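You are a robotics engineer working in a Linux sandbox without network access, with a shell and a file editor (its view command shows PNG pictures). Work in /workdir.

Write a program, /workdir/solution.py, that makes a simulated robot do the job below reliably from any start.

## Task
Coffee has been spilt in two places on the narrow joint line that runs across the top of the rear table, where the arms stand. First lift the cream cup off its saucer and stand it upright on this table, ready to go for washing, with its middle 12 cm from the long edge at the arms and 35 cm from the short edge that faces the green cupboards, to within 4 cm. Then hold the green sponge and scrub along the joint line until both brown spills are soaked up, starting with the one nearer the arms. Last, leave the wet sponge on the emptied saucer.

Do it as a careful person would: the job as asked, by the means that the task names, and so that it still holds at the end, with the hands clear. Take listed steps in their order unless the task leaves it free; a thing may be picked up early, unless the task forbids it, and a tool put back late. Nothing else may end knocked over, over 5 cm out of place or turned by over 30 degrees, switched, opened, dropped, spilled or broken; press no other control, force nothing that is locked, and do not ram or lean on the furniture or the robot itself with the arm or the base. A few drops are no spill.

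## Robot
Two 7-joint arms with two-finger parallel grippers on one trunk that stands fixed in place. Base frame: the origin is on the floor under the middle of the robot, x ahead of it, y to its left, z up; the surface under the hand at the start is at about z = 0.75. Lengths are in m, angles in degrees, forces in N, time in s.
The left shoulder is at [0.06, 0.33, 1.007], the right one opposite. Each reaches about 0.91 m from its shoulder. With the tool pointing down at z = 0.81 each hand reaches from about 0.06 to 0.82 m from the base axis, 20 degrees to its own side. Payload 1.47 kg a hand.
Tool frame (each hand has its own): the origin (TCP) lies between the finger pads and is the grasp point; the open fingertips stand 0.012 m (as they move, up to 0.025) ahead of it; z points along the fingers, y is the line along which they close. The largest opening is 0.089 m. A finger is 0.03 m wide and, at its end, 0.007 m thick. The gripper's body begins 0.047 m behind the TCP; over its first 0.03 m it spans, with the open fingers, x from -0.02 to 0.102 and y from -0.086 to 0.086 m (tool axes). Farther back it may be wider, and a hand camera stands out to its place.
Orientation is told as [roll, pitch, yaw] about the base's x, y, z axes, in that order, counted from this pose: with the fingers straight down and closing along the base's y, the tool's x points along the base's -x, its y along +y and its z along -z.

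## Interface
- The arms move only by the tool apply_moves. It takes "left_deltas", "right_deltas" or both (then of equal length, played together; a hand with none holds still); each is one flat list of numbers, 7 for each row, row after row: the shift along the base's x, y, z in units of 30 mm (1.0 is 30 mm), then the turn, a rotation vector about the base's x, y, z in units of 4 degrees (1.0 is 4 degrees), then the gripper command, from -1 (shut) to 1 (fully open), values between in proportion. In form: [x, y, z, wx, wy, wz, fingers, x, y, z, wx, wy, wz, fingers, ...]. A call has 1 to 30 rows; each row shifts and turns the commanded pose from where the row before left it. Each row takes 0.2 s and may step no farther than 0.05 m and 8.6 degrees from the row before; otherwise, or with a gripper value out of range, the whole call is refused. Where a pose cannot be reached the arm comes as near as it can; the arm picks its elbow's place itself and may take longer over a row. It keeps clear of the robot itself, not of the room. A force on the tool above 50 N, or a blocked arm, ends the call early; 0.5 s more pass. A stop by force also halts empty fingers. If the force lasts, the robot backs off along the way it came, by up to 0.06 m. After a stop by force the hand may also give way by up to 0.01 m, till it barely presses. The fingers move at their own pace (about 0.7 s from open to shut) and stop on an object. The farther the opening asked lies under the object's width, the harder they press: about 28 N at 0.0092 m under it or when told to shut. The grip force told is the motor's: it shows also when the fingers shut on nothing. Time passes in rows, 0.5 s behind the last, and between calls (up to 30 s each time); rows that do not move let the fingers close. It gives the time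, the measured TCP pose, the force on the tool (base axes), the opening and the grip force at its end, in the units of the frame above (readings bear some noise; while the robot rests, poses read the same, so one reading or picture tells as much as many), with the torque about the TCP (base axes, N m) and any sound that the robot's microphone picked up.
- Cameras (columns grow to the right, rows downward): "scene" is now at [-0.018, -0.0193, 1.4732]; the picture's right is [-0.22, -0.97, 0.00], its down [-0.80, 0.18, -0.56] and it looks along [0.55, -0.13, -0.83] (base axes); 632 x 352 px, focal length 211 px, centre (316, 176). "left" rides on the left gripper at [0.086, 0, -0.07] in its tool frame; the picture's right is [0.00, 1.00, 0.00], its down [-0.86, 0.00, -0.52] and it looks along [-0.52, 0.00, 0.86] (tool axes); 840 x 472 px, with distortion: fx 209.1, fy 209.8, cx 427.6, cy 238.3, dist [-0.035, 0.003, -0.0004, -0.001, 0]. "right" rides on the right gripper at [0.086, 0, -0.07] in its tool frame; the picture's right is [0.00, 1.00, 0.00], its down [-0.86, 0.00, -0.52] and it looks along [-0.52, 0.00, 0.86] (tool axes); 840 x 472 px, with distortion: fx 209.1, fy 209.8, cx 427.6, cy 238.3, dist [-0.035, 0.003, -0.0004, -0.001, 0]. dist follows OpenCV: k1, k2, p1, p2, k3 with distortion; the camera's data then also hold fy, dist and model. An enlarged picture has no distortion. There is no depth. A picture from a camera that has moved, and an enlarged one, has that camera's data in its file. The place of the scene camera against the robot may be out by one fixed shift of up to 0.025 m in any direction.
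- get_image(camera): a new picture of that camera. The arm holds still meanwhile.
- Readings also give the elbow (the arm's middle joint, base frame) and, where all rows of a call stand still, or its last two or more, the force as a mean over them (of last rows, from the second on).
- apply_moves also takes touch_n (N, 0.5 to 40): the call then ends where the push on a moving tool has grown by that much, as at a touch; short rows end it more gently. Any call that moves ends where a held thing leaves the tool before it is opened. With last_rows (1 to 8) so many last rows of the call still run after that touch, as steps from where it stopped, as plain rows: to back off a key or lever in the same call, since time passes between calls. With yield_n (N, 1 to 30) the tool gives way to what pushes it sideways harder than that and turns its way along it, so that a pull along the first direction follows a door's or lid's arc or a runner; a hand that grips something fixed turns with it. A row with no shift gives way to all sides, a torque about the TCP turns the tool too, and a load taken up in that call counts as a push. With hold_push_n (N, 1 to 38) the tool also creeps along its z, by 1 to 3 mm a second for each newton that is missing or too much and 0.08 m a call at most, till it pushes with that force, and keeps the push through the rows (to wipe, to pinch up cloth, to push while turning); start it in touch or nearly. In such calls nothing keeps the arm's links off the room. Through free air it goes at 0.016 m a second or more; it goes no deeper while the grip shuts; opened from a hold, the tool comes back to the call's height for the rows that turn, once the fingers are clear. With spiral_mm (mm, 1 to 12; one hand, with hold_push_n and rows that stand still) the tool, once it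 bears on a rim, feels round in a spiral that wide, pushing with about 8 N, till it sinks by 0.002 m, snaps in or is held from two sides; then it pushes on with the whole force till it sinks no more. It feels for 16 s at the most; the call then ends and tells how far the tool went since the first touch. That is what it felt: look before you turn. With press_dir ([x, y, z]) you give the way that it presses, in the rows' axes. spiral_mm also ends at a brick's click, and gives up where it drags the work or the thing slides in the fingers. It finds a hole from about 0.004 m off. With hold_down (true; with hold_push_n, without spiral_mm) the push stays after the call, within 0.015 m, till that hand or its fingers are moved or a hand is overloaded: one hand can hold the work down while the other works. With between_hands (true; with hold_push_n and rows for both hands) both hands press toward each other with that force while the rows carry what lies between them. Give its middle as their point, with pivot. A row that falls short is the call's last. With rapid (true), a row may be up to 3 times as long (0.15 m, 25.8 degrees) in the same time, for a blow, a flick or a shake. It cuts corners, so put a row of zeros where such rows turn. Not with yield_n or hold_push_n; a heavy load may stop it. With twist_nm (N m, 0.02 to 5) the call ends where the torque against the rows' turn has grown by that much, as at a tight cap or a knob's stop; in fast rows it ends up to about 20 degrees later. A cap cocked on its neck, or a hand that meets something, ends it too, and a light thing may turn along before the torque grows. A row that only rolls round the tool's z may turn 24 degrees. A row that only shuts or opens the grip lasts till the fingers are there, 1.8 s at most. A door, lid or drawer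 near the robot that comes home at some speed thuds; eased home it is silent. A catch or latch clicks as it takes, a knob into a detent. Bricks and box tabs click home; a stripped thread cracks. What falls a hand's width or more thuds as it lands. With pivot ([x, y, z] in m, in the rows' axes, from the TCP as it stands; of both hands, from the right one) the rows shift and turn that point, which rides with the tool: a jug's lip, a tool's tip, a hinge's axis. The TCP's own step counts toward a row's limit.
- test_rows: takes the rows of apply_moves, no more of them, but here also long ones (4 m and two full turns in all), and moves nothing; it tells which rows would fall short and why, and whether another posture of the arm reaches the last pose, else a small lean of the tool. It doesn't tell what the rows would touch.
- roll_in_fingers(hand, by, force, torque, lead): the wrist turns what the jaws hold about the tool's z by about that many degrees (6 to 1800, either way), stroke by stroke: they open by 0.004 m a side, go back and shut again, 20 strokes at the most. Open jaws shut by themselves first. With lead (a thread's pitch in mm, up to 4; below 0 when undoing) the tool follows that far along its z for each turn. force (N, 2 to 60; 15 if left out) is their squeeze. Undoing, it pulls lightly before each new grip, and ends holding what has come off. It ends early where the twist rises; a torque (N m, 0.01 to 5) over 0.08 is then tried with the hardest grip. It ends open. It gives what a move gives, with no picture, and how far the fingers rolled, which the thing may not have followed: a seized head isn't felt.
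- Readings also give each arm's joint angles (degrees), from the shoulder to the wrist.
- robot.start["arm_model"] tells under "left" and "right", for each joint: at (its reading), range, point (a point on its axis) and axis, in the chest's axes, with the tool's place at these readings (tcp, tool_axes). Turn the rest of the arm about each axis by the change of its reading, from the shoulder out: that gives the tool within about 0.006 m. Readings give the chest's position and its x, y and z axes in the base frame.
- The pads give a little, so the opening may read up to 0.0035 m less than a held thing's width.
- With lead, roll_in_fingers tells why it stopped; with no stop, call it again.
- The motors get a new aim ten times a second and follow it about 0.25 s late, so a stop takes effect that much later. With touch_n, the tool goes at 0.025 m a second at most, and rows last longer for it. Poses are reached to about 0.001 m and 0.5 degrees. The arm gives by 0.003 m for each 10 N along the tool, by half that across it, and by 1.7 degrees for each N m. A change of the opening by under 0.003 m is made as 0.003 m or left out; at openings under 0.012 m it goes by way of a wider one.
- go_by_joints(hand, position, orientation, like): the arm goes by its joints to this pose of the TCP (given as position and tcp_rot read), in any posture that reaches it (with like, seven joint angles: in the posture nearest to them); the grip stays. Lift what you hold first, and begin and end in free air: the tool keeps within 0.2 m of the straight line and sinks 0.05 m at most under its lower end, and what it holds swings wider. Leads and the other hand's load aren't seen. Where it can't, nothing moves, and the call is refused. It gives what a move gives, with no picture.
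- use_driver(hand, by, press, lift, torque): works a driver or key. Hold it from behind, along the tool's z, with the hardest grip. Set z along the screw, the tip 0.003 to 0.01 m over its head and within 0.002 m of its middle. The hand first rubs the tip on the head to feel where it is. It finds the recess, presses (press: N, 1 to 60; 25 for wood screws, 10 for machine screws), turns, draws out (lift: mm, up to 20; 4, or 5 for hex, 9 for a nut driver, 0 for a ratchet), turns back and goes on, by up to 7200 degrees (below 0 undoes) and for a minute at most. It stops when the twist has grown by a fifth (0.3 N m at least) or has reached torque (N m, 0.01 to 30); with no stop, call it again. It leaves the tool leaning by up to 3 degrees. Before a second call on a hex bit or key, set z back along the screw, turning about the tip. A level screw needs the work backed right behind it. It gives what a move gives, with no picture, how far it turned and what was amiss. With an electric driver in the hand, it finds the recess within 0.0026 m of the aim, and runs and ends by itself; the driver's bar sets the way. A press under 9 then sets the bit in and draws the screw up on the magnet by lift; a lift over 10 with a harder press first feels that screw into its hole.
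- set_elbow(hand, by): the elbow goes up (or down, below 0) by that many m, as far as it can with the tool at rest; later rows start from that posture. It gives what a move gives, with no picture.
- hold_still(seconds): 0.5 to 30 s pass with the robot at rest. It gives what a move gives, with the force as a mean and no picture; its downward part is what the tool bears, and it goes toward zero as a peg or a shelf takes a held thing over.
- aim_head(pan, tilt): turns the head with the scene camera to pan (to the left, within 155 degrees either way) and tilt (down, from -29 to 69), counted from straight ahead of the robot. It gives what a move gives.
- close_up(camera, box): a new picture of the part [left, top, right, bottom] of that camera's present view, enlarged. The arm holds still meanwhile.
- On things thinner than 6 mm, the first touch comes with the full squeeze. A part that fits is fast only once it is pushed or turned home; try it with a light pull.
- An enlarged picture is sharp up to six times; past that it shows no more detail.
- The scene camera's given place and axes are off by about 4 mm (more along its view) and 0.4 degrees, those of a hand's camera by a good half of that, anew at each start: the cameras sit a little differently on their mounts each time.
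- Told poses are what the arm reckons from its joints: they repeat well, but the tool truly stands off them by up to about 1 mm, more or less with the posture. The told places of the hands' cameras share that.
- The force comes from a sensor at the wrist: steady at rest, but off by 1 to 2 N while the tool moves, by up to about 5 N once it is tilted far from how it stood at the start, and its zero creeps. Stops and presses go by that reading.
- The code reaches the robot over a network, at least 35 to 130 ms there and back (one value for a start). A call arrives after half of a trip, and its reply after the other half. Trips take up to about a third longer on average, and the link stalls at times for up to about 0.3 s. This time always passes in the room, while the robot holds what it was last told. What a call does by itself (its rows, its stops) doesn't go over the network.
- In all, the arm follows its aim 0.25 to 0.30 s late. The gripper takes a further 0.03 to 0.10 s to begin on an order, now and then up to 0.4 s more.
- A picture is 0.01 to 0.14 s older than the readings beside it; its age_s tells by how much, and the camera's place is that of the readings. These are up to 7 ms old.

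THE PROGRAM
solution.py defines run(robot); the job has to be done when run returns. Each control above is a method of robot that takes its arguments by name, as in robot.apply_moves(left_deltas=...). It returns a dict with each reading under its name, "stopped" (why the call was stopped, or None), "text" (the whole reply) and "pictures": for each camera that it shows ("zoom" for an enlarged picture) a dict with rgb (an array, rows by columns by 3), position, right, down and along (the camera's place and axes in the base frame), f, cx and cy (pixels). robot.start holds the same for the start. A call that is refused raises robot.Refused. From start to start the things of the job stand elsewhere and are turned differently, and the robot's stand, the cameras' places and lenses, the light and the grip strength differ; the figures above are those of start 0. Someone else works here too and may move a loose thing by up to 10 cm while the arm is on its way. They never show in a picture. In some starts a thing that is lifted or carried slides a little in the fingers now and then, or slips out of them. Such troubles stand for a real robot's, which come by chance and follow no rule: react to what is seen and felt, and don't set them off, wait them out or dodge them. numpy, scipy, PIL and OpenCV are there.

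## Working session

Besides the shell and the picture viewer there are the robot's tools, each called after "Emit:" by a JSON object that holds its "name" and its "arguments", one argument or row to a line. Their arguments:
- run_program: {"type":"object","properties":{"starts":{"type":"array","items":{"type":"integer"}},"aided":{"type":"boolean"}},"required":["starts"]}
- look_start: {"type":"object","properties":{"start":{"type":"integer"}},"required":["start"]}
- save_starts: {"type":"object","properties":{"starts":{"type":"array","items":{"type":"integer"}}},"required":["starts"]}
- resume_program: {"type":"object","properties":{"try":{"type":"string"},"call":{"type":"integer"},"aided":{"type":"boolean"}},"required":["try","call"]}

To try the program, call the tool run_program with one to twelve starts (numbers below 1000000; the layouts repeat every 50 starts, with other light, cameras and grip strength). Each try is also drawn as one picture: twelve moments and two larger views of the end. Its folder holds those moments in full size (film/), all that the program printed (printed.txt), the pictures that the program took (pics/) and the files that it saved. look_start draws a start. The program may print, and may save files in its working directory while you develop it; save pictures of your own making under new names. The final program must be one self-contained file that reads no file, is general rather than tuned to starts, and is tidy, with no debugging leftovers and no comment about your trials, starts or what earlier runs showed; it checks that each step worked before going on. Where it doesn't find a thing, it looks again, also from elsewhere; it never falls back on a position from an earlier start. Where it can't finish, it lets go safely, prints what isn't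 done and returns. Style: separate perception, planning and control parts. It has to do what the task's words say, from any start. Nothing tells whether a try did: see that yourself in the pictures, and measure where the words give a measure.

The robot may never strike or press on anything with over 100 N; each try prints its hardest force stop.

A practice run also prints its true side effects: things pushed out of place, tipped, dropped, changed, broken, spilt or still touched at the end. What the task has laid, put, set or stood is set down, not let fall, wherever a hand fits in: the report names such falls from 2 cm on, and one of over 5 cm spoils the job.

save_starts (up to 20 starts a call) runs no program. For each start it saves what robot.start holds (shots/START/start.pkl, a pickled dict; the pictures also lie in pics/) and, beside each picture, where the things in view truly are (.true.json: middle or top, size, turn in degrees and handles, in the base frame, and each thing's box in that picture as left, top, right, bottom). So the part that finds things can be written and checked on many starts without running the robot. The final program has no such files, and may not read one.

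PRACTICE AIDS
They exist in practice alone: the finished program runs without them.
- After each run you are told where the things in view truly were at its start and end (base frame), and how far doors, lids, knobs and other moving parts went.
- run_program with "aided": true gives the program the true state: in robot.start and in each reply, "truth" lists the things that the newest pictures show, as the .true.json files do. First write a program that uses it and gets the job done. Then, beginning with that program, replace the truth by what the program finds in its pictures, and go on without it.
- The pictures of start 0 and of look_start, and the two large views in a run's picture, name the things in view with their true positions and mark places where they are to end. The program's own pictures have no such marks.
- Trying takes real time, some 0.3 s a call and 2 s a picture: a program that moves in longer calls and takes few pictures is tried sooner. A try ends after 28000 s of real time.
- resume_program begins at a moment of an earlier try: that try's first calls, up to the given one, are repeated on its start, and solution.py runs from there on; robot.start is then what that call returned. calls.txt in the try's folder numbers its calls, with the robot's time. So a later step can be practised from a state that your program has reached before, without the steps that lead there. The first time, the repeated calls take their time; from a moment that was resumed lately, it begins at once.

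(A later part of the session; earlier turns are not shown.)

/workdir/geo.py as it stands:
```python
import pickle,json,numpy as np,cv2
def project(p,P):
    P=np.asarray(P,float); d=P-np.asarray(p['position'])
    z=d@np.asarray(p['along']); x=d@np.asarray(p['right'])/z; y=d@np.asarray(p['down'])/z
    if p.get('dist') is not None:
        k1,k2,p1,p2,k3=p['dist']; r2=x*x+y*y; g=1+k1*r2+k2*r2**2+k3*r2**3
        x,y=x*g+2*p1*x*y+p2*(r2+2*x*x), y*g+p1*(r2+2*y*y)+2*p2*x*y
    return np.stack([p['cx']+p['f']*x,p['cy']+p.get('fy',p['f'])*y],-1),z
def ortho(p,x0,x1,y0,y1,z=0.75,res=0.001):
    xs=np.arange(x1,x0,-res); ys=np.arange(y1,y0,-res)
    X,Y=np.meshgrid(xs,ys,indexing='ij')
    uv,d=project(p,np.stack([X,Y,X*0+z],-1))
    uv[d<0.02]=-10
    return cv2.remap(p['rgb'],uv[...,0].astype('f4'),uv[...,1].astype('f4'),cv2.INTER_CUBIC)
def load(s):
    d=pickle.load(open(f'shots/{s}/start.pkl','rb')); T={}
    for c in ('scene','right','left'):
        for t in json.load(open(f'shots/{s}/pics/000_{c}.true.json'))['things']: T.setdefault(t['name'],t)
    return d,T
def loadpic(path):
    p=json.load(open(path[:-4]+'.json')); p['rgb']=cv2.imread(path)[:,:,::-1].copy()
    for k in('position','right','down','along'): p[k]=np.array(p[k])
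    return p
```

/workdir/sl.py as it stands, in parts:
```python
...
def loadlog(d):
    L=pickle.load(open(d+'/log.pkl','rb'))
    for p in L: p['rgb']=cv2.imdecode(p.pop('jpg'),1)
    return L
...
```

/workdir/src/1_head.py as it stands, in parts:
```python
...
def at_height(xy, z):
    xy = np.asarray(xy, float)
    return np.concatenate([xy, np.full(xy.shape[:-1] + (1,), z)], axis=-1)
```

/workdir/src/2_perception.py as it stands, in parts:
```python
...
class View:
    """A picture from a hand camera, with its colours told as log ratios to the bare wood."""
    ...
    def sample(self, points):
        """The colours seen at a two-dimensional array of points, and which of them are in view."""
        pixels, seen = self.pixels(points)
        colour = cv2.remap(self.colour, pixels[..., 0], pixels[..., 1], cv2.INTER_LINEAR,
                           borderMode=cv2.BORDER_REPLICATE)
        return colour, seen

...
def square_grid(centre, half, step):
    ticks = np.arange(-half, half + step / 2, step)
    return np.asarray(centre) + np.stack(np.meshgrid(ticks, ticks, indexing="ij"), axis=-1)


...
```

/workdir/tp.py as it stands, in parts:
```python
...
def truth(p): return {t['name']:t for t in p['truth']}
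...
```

```bash
cd /workdir && cat runs/009_start7/full.txt | cut -c1-260; ls runs/009_start7 runs/009_start7/pics; cat runs/009_start7/printed.txt; python3 enh.py runs/009_start1 runs/009_start7 runs/009_start19; cat enh.py sl.py tp.py
```

```text
t=5.5 left survey/park/move [0.3597, 0.4189, 1.0808] [-0.1, 15.1, -179.9] F [-0.2, -0.1, -0.1] w 0.0887 0.0 J [-11.4, -45.3, -5.8, 139.7, -0.1, 70.8, -15.8] E [-0.1089, 0.301, 1.2499] 
t=11.0 right survey/search/move [0.3213, -0.2114, 1.0992] [0.0, 28.1, 179.8] F [-0.8, -0.1, 0.2] w 0.0887 0.0 J [20.9, -60.1, 9.0, 148.0, -5.1, 66.6, 28.3] E [-0.156, -0.4029, 1.198] 
LOOK right 0_<module>/survey/search/look [('coffee', [0.517, -0.033, 0.783], 0), ('sponge', [0.378, -0.053, 0.766], None), ('saucer', [0.51, -0.023, 0.76], 0)]
t=12.2 right survey/search/move [0.32, -0.2094, 1.1002] [0.0, 28.1, 179.9] F [-0.8, 0.2, 0.1] w 0.0887 0.1 J [21.0, -60.0, 9.3, 147.7, -4.9, 66.9, 28.5] E [-0.1559, -0.404, 1.1981] 
LOOK right 1_<module>/survey/search/look [('coffee', [0.517, -0.033, 0.783], 0), ('sponge', [0.378, -0.053, 0.766], None), ('saucer', [0.51, -0.023, 0.76], 0)]
t=15.2 right survey/park/move [0.3602, -0.4195, 1.08] [0.0, 14.9, -179.7] F [-0.2, 0.1, 0.1] w 0.0887 0.1 J [15.0, -49.8, -22.7, 138.9, -17.1, 73.8, 0.0] E [-0.1209, -0.399, 1.233] 
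t=17.1 left survey/search/move [0.3202, 0.2092, 1.0994] [0.1, 28.0, -179.9] F [-0.3, 0.2, 0.1] w 0.0887 0.1 J [-1.9, -65.5, 21.2, 147.4, 14.7, 68.6, 10.2] E [-0.1861, 0.303, 1.173] 
LOOK left 2_<module>/survey/search/look [('coffee', [0.517, -0.033, 0.783], 0), ('sponge', [0.378, -0.053, 0.766], None), ('saucer', [0.51, -0.023, 0.76], 0)]
t=19.4 left survey/park/move [0.3601, 0.4209, 1.0801] [0.5, 15.1, 179.8] F [-0.2, -0.2, 0.1] w 0.0887 0.1 J [-10.7, -45.0, -6.8, 139.5, -0.2, 70.9, -16.5] E [-0.1079, 0.3041, 1.251] 
t=22.1 right stand_cup_aside/move_cup/search/move [0.3204, -0.211, 1.0999] [-0.1, 27.9, 180.0] F [-0.7, -0.1, 0.2] w 0.0887 0.1 J [20.9, -60.1, 9.0, 147.8, -4.8, 66.9, 28.0] E [-0.1559, -0.404, 1.198] 
LOOK right 3_stand_cup_aside/move_cup/search/look [('coffee', [0.517, -0.033, 0.783], 0), ('sponge', [0.378, -0.053, 0.766], None), ('saucer', [0.51, -0.023, 0.76], 0)]
LOOK right 4_stand_cup_aside/move_cup/look [('coffee', [0.517, -0.033, 0.783], 0), ('sponge', [0.378, -0.053, 0.766], None), ('saucer', [0.51, -0.023, 0.76], 0)]
t=25.4 right stand_cup_aside/move_cup/take_cup/move [0.4736, -0.0433, 0.8748] [0.1, 29.7, -145.6] F [-0.4, 0.2, 0.4] w 0.0887 0.1 J [27.7, 2.4, 6.5, 144.8, -3.9, 3.2, 3.5] E [0.114, -0.2949, 1.2978] 
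LOOK right 5_stand_cup_aside/move_cup/take_cup/measure_cup/look [('coffee', [0.517, -0.033, 0.783], 0), ('sponge', [0.378, -0.053, 0.766], None), ('saucer', [0.51, -0.023, 0.76], 0)]
t=28.8 right stand_cup_aside/move_cup/take_cup/move [0.5099, -0.0206, 0.8601] [-0.3, 0.1, 125.3] F [-0.1, -0.2, 0.5] w 0.0887 0.1 J [38.0, 21.0, -3.8, 108.0, 1.6, 50.8, 88.2] E [0.1828, -0.238, 1.262] 
LOOK right 6_stand_cup_aside/move_cup/take_cup/measure_cup/look [('coffee', [0.517, -0.033, 0.783], 0), ('sponge', [0.378, -0.053, 0.766], None), ('saucer', [0.51, -0.023, 0.76], 0)]
t=30.0 right stand_cup_aside/move_cup/take_cup/move [0.5097, -0.0232, 0.838] [0.1, 0.4, 124.9] F [-0.2, 0.3, 0.2] w 0.0887 0.1 J [37.9, 23.0, -3.9, 109.0, 1.5, 48.2, 88.5] E [0.1899, -0.2329, 1.256] 
t=31.1 right stand_cup_aside/move_cup/take_cup/move [0.5092, -0.0231, 0.8364] [-0.1, -0.3, 124.9] F [-0.3, -0.1, 0.4] w 0.0887 0.1 J [37.5, 23.0, -3.6, 109.4, 2.3, 47.7, 87.8] E [0.1911, -0.234, 1.256] 
t=33.6 right stand_cup_aside/move_cup/take_cup/feel_to [0.5093, -0.0219, 0.7954] [0.2, 0.4, 124.9] F [-0.2, -0.5, 0.1] w 0.0887 0.1 J [38.0, 27.4, -3.7, 110.2, 1.9, 42.6, 88.4] E [0.205, -0.2211, 1.243] 
t=35.1 right move_cup/take_cup/grip/_set_opening [0.5095, -0.0217, 0.7954] [0.2, 0.4, 124.9] F [-0.1, -0.3, 0.3] w 0.0813 26.4 J [38.0, 27.5, -3.7, 110.1, 1.9, 42.7, 88.4] E [0.205, -0.2211, 1.243] 
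t=36.5 right stand_cup_aside/move_cup/move [0.5089, -0.023, 0.8376] [-0.1, -0.3, 124.9] F [-0.7, -0.4, -1.5] w 0.0813 25.7 J [37.6, 22.8, -3.6, 109.4, 2.3, 47.8, 87.8] E [0.1899, -0.2341, 1.2569] 
t=39.6 right stand_cup_aside/move_cup/move [0.3623, -0.1622, 0.839] [0.2, 0.0, 125.4] F [-0.1, -0.5, -1.4] w 0.0813 26.4 J [34.5, -11.0, -5.6, 152.2, -1.7, 38.9, 84.9] E [0.0589, -0.3372, 1.3053] 
t=42.7 right stand_cup_aside/move_cup/lower_to_rest/feel_to [0.3632, -0.1614, 0.7905] [-0.2, 0.2, 124.9] F [-0.7, -0.5, 1.1] w 0.0813 25.4 J [34.3, -2.6, -5.2, 154.3, -0.8, 28.1, 84.9] E [0.095, -0.3119, 1.3022] STOP stopped in row 12 (right hand): the force o
t=43.8 right stand_cup_aside/move_cup/withdraw/feel_to [0.3631, -0.1614, 0.7906] [-0.3, 0.1, 124.9] F [-0.3, -0.4, 0.9] w 0.0813 25.8 J [34.2, -2.6, -5.2, 154.3, -0.7, 28.0, 84.8] E [0.095, -0.3119, 1.3022] STOP stopped in row 2 (right hand): the force on the 
t=45.3 right move_cup/withdraw/release/_set_opening [0.3631, -0.1614, 0.7906] [-0.2, 0.2, 124.9] F [0.1, -0.3, 0.1] w 0.0887 0.1 J [34.2, -2.6, -5.2, 154.3, -0.8, 28.0, 84.8] E [0.095, -0.3119, 1.3022] 
t=47.5 right move_cup/withdraw/rise_to/move [0.3624, -0.1608, 0.8797] [0.2, 0.0, 125.0] F [-0.1, -0.1, -0.1] w 0.0887 0.0 J [33.3, -16.5, -4.1, 149.3, -1.6, 47.4, 85.5] E [0.035, -0.351, 1.303] 
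t=49.8 right stand_cup_aside/move_cup/search/move [0.3203, -0.2108, 1.0998] [0.0, 28.0, -179.8] F [-1.0, 0.0, 0.2] w 0.0887 0.0 J [43.6, -59.0, -3.6, 146.9, -22.2, 71.3, 44.3] E [-0.1001, -0.4869, 1.2031] 
LOOK right 7_stand_cup_aside/move_cup/search/look [('coffee', [0.371, -0.172, 0.778], 0), ('sponge', [0.378, -0.053, 0.766], None), ('saucer', [0.51, -0.023, 0.76], 0)]
t=52.0 right stand_cup_aside/park/move [0.3598, -0.4201, 1.0793] [-0.2, 14.9, -179.9] F [-0.6, 0.1, -0.2] w 0.0887 0.0 J [38.1, -59.9, -33.9, 137.4, -32.9, 82.3, 15.7] E [-0.104, -0.496, 1.1919] 
t=53.9 left scrub_once/take_sponge/search/move [0.3203, 0.2096, 1.0995] [0.0, 27.9, -179.8] F [-0.1, 0.2, -0.1] w 0.0887 0.1 J [-1.6, -65.3, 21.2, 147.3, 14.3, 68.6, 10.6] E [-0.185, 0.304, 1.174] 
LOOK left 8_scrub_once/take_sponge/search/look [('coffee', [0.371, -0.172, 0.778], 0), ('sponge', [0.378, -0.053, 0.766], None), ('saucer', [0.51, -0.023, 0.76], 0)]
t=57.0 left scrub_once/take_sponge/move [0.3765, -0.0556, 0.8726] [0.0, -0.3, 171.0] F [-0.5, 0.2, 0.4] w 0.0887 0.1 J [-7.6, 24.7, 63.1, 117.2, -27.0, 54.4, 60.7] E [0.2089, 0.303, 1.263] 
LOOK left 9_scrub/scrub_once/take_sponge/look [('coffee', [0.371, -0.172, 0.778], 0), ('sponge', [0.378, -0.053, 0.766], None), ('saucer', [0.51, -0.023, 0.76], 0)]
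t=58.5 left scrub_once/take_sponge/move [0.3769, -0.0517, 0.8267] [0.1, 0.1, 172.0] F [-0.5, -0.2, 0.2] w 0.0887 0.0 J [-3.4, 28.2, 57.0, 120.0, -32.1, 48.3, 64.9] E [0.2258, 0.296, 1.2519] 
t=61.0 left scrub_once/take_sponge/feel_to [0.3778, -0.052, 0.7811] [0.1, 0.1, 172.1] F [0.2, 0.4, 0.3] w 0.0887 0.0 J [1.2, 33.7, 51.0, 120.3, -38.6, 43.7, 69.0] E [0.249, 0.285, 1.2331] 
t=62.9 left scrub_once/take_sponge/grip/_set_opening [0.3778, -0.0531, 0.7844] [0.4, 0.4, 172.0] F [-0.3, 0.4, 4.3] w 0.0425 8.8 J [0.8, 33.3, 51.5, 120.4, -38.5, 43.6, 69.0] E [0.2469, 0.2861, 1.2341] 
t=64.2 left scrub_once/carry_sponge/rise_to/move [0.3777, -0.0525, 0.8258] [-0.3, 0.2, 172.5] F [0.1, 0.1, 0.1] w 0.0422 7.6 J [-2.4, 28.4, 56.2, 119.6, -32.2, 48.5, 65.5] E [0.2271, 0.2931, 1.2511] 
t=67.9 left scrub_once/carry_sponge/move [0.3779, 0.2027, 0.8272] [-0.2, 0.2, 179.3] F [0.2, 0.5, -0.2] w 0.0422 7.5 J [-92.3, 24.1, 111.3, 151.9, -34.6, 42.6, 47.0] E [0.1049, 0.434, 1.282] 
t=70.6 left scrub_once/lower_to_rest/feel_to [0.3784, 0.2024, 0.7875] [0.2, 0.0, 179.8] F [-0.1, 0.2, 1.4] w 0.0422 8.5 J [-78.9, 14.4, 96.2, 153.7, -28.3, 31.0, 42.1] E [0.1241, 0.386, 1.2917] STOP stopped in row 10 (left hand): the force on the tool changed 
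t=77.3 left scrub/scrub_once/wipe [0.3863, 0.2026, 0.7815] [0.2, -0.4, 179.7] F [-4.5, -0.1, 6.7] w 0.0425 9.7 J [-69.3, 8.9, 87.4, 152.8, -18.3, 28.3, 34.1] E [0.1259, 0.3559, 1.2961] 
t=84.2 left scrub/scrub_once/wipe [0.3883, 0.2233, 0.7816] [0.2, -0.3, 179.8] F [-4.4, 0.1, 7.2] w 0.0425 9.0 J [-78.0, 9.0, 92.6, 153.8, -18.7, 28.2, 31.2] E [0.1198, 0.3621, 1.297] 
t=88.1 left scrub/scrub_once/wipe [0.3429, 0.1834, 0.7831] [0.3, 0.4, 179.8] F [3.3, 0.0, 5.9] w 0.0425 9.8 J [-90.4, 13.3, 112.5, 159.1, -26.5, 28.1, 46.1] E [0.108, 0.378, 1.2971] 
t=91.8 left scrub/scrub_once/wipe [0.3821, 0.1832, 0.7819] [0.1, -0.4, 179.6] F [-5.1, 0.4, 7.8] w 0.0425 9.0 J [-57.8, 4.3, 80.7, 152.4, -8.7, 27.5, 30.3] E [0.12, 0.3281, 1.2991] 
t=93.1 left scrub_once/carry_sponge/rise_to/move [0.3838, 0.1845, 0.8271] [0.3, 0.0, 179.6] F [-0.2, -0.1, 0.0] w 0.0415 6.9 J [-90.3, 18.2, 112.1, 150.2, -26.4, 39.9, 43.4] E [0.108, 0.403, 1.2921] 
t=95.2 left scrub_once/carry_sponge/move [0.3482, 0.0817, 0.8285] [-0.3, 0.2, 179.7] F [-0.2, 0.0, 0.1] w 0.0415 7.2 J [-74.6, 7.1, 114.8, 145.9, -11.1, 37.7, 48.9] E [0.1101, 0.331, 1.2999] 
LOOK left 10_scrub/scrub_once/look [('coffee', [0.371, -0.172, 0.778], 0), ('sponge', [0.347, 0.081, 0.804], None), ('saucer', [0.51, -0.023, 0.76], 0)]
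t=97.5 left scrub_once/carry_sponge/move [0.3778, 0.2021, 0.8274] [-0.1, -0.2, -180.0] F [-0.1, -0.2, 0.1] w 0.0415 7.5 J [-94.9, 21.6, 114.1, 151.9, -30.3, 41.7, 44.6] E [0.0999, 0.422, 1.2871] 
t=100.2 left scrub_once/lower_to_rest/feel_to [0.3797, 0.202, 0.7899] [-0.1, -0.2, -179.9] F [-0.4, 0.2, 1.9] w 0.0422 7.2 J [-81.6, 11.7, 100.0, 153.5, -23.0, 30.8, 38.7] E [0.1183, 0.372, 1.296] STOP stopped in row 10 (left hand): the force on the tool chang
t=105.1 left scrub/scrub_once/wipe [0.6499, 0.2031, 0.7858] [0.1, 0.5, -179.9] F [2.9, -0.2, 5.0] w 0.0425 8.3 J [-19.7, 46.0, 40.1, 93.2, -35.1, 53.5, 33.1] E [0.2959, 0.379, 1.182] 
t=110.0 left scrub/scrub_once/wipe [0.6964, 0.2013, 0.7839] [0.0, 0.0, 179.9] F [-4.2, 0.3, 6.5] w 0.0425 9.1 J [-12.2, 53.1, 34.7, 77.4, -32.0, 59.3, 28.0] E [0.321, 0.3559, 1.149] 
t=113.9 left scrub/scrub_once/wipe [0.6507, 0.2309, 0.785] [0.1, 0.6, -179.9] F [3.2, -0.3, 5.6] w 0.0425 8.2 J [-18.5, 42.9, 34.3, 95.1, -29.6, 50.7, 27.6] E [0.289, 0.3749, 1.1918] 
t=117.6 left scrub/scrub_once/wipe [0.6975, 0.23, 0.7842] [0.1, 0.0, 180.0] F [-4.0, 0.2, 6.0] w 0.0425 9.1 J [-12.5, 50.9, 30.6, 79.1, -27.8, 57.6, 23.7] E [0.3158, 0.3589, 1.157] 
t=121.5 left scrub/scrub_once/wipe [0.6675, 0.1742, 0.7851] [0.1, 0.6, -179.9] F [2.8, -0.4, 5.2] w 0.0425 8.7 J [-8.1, 46.4, 29.6, 86.6, -26.5, 53.4, 29.7] E [0.3051, 0.339, 1.1761] 
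t=125.4 left scrub/scrub_once/wipe [0.6969, 0.1721, 0.7836] [0.0, 0.0, 179.9] F [-4.1, 0.3, 6.8] w 0.0425 8.7 J [-4.1, 52.2, 26.8, 75.1, -24.6, 58.4, 26.5] E [0.321, 0.3249, 1.1497] 
t=126.7 left scrub_once/carry_sponge/rise_to/move [0.697, 0.1735, 0.8252] [0.2, 0.0, 180.0] F [-0.3, 0.2, 0.0] w 0.0415 6.9 J [-4.5, 48.5, 27.6, 74.4, -22.9, 62.5, 25.6] E [0.3111, 0.3259, 1.1658] 
t=128.6 left scrub_once/carry_sponge/move [0.6515, 0.0824, 0.829] [-0.1, -0.3, 179.6] F [-0.3, 0.0, 0.2] w 0.0415 7.5 J [3.0, 45.5, 28.2, 79.1, -22.6, 61.3, 34.6] E [0.2999, 0.2929, 1.18] 
LOOK left 11_scrub/scrub_once/look [('coffee', [0.371, -0.172, 0.778], 0), ('sponge', [0.651, 0.082, 0.805], None), ('saucer', [0.51, -0.023, 0.76], 0)]
t=131.5 left leave_sponge/put_sponge_on_saucer/carry_sponge/move [0.5109, -0.0228, 0.8281] [-0.2, 0.3, 142.0] F [-0.2, -0.4, 0.1] w 0.0415 7.0 J [4.0, 35.4, 40.2, 101.3, -28.0, 53.4, 18.1] E [0.2601, 0.2819, 1.223] 
LOOK left 12_leave_sponge/put_sponge_on_saucer/locate_saucer/look [('coffee', [0.371, -0.172, 0.778], 0), ('sponge', [0.51, -0.022, 0.803], None), ('saucer', [0.51, -0.023, 0.76], 0)]
t=132.7 left put_sponge_on_saucer/lay_sponge/carry_sponge/move [0.5098, -0.0234, 0.8276] [0.0, -0.2, 142.1] F [0.1, -0.2, 0.2] w 0.0415 7.4 J [4.2, 35.8, 40.3, 100.8, -27.8, 54.1, 18.0] E [0.2609, 0.281, 1.2211] 
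t=135.2 left put_sponge_on_saucer/lay_sponge/lower_to_rest/feel_to [0.5107, -0.0239, 0.7972] [-0.1, 0.2, 142.1] F [-0.8, 0.5, 2.0] w 0.0422 7.8 J [5.6, 38.4, 38.0, 101.7, -29.9, 50.1, 19.3] E [0.2702, 0.2771, 1.2109] STOP stopped in row 9 (left hand): the forc
t=136.6 left put_sponge_on_saucer/lay_sponge/withdraw/feel_to [0.5108, -0.0236, 0.7947] [-0.1, 0.2, 142.1] F [-0.8, 0.2, 3.2] w 0.0422 7.9 J [5.8, 38.6, 37.7, 101.7, -30.0, 49.8, 19.3] E [0.2711, 0.276, 1.21] STOP stopped in row 4 (left hand): the force on the
t=138.3 left put_sponge_on_saucer/lay_sponge/withdraw/release/_set_opening [0.5108, -0.0231, 0.7932] [0.1, 0.2, 142.0] F [-0.4, -0.1, 0.4] w 0.0887 0.0 J [5.7, 38.7, 37.7, 102.0, -30.0, 49.5, 19.2] E [0.2709, 0.2771, 1.2101] 
t=139.6 left put_sponge_on_saucer/lay_sponge/withdraw/rise_to/move [0.5106, -0.0223, 0.8798] [0.1, 0.3, 142.1] F [-0.2, 0.2, 0.3] w 0.0887 0.1 J [3.0, 30.5, 41.8, 99.1, -23.2, 59.1, 15.0] E [0.2399, 0.2851, 1.24] 
LOOK left 13_leave_sponge/put_sponge_on_saucer/look [('coffee', [0.371, -0.172, 0.778], 0), ('sponge', [0.51, -0.023, 0.778], None), ('saucer', [0.51, -0.023, 0.76], 0)]
t=140.8 left leave_sponge/park/withdraw/rise_to/move [0.5105, -0.0228, 0.8797] [0.1, 0.2, 142.0] F [-0.2, -0.1, 0.3] w 0.0887 0.1 J [3.1, 30.6, 41.8, 98.9, -23.2, 59.2, 15.0] E [0.2411, 0.2849, 1.2391] 
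t=144.3 left leave_sponge/park/move [0.3599, 0.4203, 1.0809] [-0.1, 15.0, 179.7] F [0.0, -0.1, 0.3] w 0.0887 0.1 J [-28.8, -44.9, 5.7, 139.3, 10.6, 72.0, -26.7] E [-0.086, 0.2441, 1.2511] 
t=147.0 right stand_cup_aside/move_cup/search/move [0.3202, -0.2114, 1.1009] [-0.1, 28.0, -179.9] F [-1.1, -0.2, 0.0] w 0.0887 0.0 J [43.0, -59.1, -3.3, 146.8, -21.8, 71.3, 43.8] E [-0.102, -0.4851, 1.203] 
LOOK right 14_stand_cup_aside/move_cup/search/look [('coffee', [0.371, -0.172, 0.778], 0), ('sponge', [0.51, -0.023, 0.778], None), ('saucer', [0.51, -0.023, 0.76], 0)]
t=150.0 right stand_cup_aside/park/move [0.3598, -0.4185, 1.0792] [0.2, 14.9, 179.8] F [-0.9, -0.2, 0.2] w 0.0887 0.1 J [37.6, -59.4, -33.3, 137.6, -32.6, 82.1, 16.0] E [-0.1048, -0.493, 1.1939] 
runs/009_start7:
calls.txt
film
film.png
full.txt
log.pkl
pics
printed.txt
solution.py

runs/009_start7/pics:
000_left.json
000_left.png
000_right.json
000_right.png
000_scene.json
000_scene.png
005_right.json
005_right.png
007_right.json
007_right.png
011_left.json
011_left.png
015_right.json
015_right.png
016_right.json
016_right.png
018_right.json
018_right.png
021_right.json
021_right.png
036_right.json
036_right.png
039_left.json
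039_left.png
042_left.json
042_left.png
060_left.json
060_left.png
076_left.json
076_left.png
078_left.json
078_left.png
085_left.json
085_left.png
090_right.json
090_right.png
093_scene.json
093_scene.png
094_zoom.json
094_zoom.png
095_zoom.json
095_zoom.png
096_zoom.json
096_zoom.png
097_zoom.json
097_zoom.png
Done: the cup is at its place, both spills are soaked up and the sponge is on the saucer.
import sys,cv2,numpy as np,glob
rows=[]
for d in sys.argv[1:]:
    r=[]
    for i,f in enumerate(sorted(glob.glob(d+'/pics/*_zoom.png'))[-4:]):
        o=cv2.resize(cv2.imread(f),(460,260),interpolation=cv2.INTER_AREA).astype('f4')
        r.append(np.clip((o-np.median(o,(0,1)))*4+128,0,255) if i<3 else o)
    rows.append(np.hstack(r))
cv2.imwrite('pics/a.png',np.vstack(rows).astype('u1'))
import sys,cv2,numpy as np,pickle
def loadlog(d):
    L=pickle.load(open(d+'/log.pkl','rb'))
    for p in L: p['rgb']=cv2.imdecode(p.pop('jpg'),1)
    return L
if __name__=='__main__':
    L=loadlog(sys.argv[1]);tags=sys.argv[2:];ims=[]
    for p in L:
        if p['tag'] in tags:
            im=cv2.resize(p['rgb'][:,:,::-1],(600,337),interpolation=cv2.INTER_AREA);cv2.putText(im,p['tag'],(5,20),0,0.6,(0,255,255),1);ims.append(im)
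    while len(ims)%3: ims.append(ims[0]*0)
    cv2.imwrite('pics/b.png',np.vstack([np.hstack(ims[i:i+3]) for i in range(0,len(ims),3)]))
import glob,sys,time,os
from sl import loadlog
import geo
exec(open('src/1_head.py').read()+open('src/2_perception.py').read())
def truth(p): return {t['name']:t for t in p['truth']}
def cupaxis(t): return np.array(t['centre'][:2])-0.0125*direction(t['yaw'])
def spangle(t):
    k=np.array(t['corners'])[:,:2];e=max([k[1]-k[0],k[2]-k[1]],key=np.linalg.norm);return bearing(e)
mm=lambda v:np.round(np.asarray(v)*1000,1).tolist()
def runs(pat): 
    for d in sorted(glob.glob(pat)):
        if os.path.exists(d+'/log.pkl'): yield d,{p['tag']:p for p in loadlog(d)}
```

View /workdir/pics/a.png

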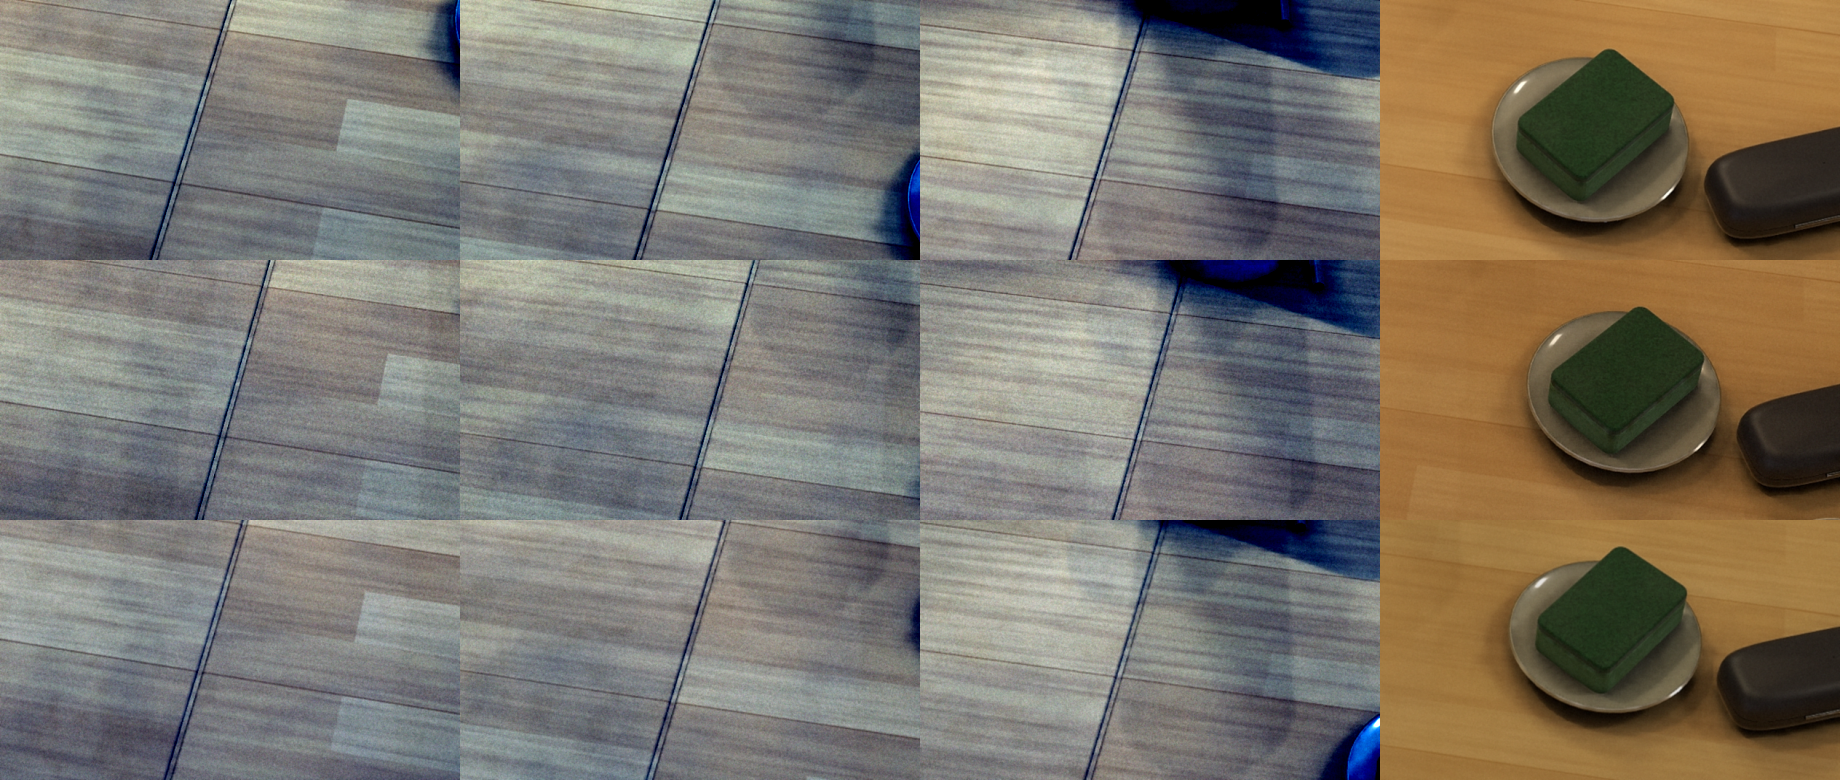

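```bash
cd /workdir && cat > ba.py <<'EOF'
import sys
from tp import *
rows=[]
for d in sys.argv[1:]:
    L=loadlog(d);T=truth(L[0])['rear table'];c=np.array(T['centre'][:2]) if 'top' not in T else np.array(T['top'][:2])
    R=[p for p in L if p['side']=='right' and 'search' in p['tag']]
    r=[]
    for p in (R[0],R[-1]):
        v=View(p);g=square_grid(c+[0,0],0.3,0.001)[::-1,::-1]
        col,seen=v.sample(at_height(g,0.75));r.append(np.clip(col[...,::-1]*400+128,0,255)*seen[...,None])
    rows.append(np.vstack(r))
cv2.imwrite('pics/a.png',np.hstack(rows).astype('u1'))
EOF
python3 ba.py runs/009_start1 runs/009_start7 runs/009_start19
```

```text
(no output)
```

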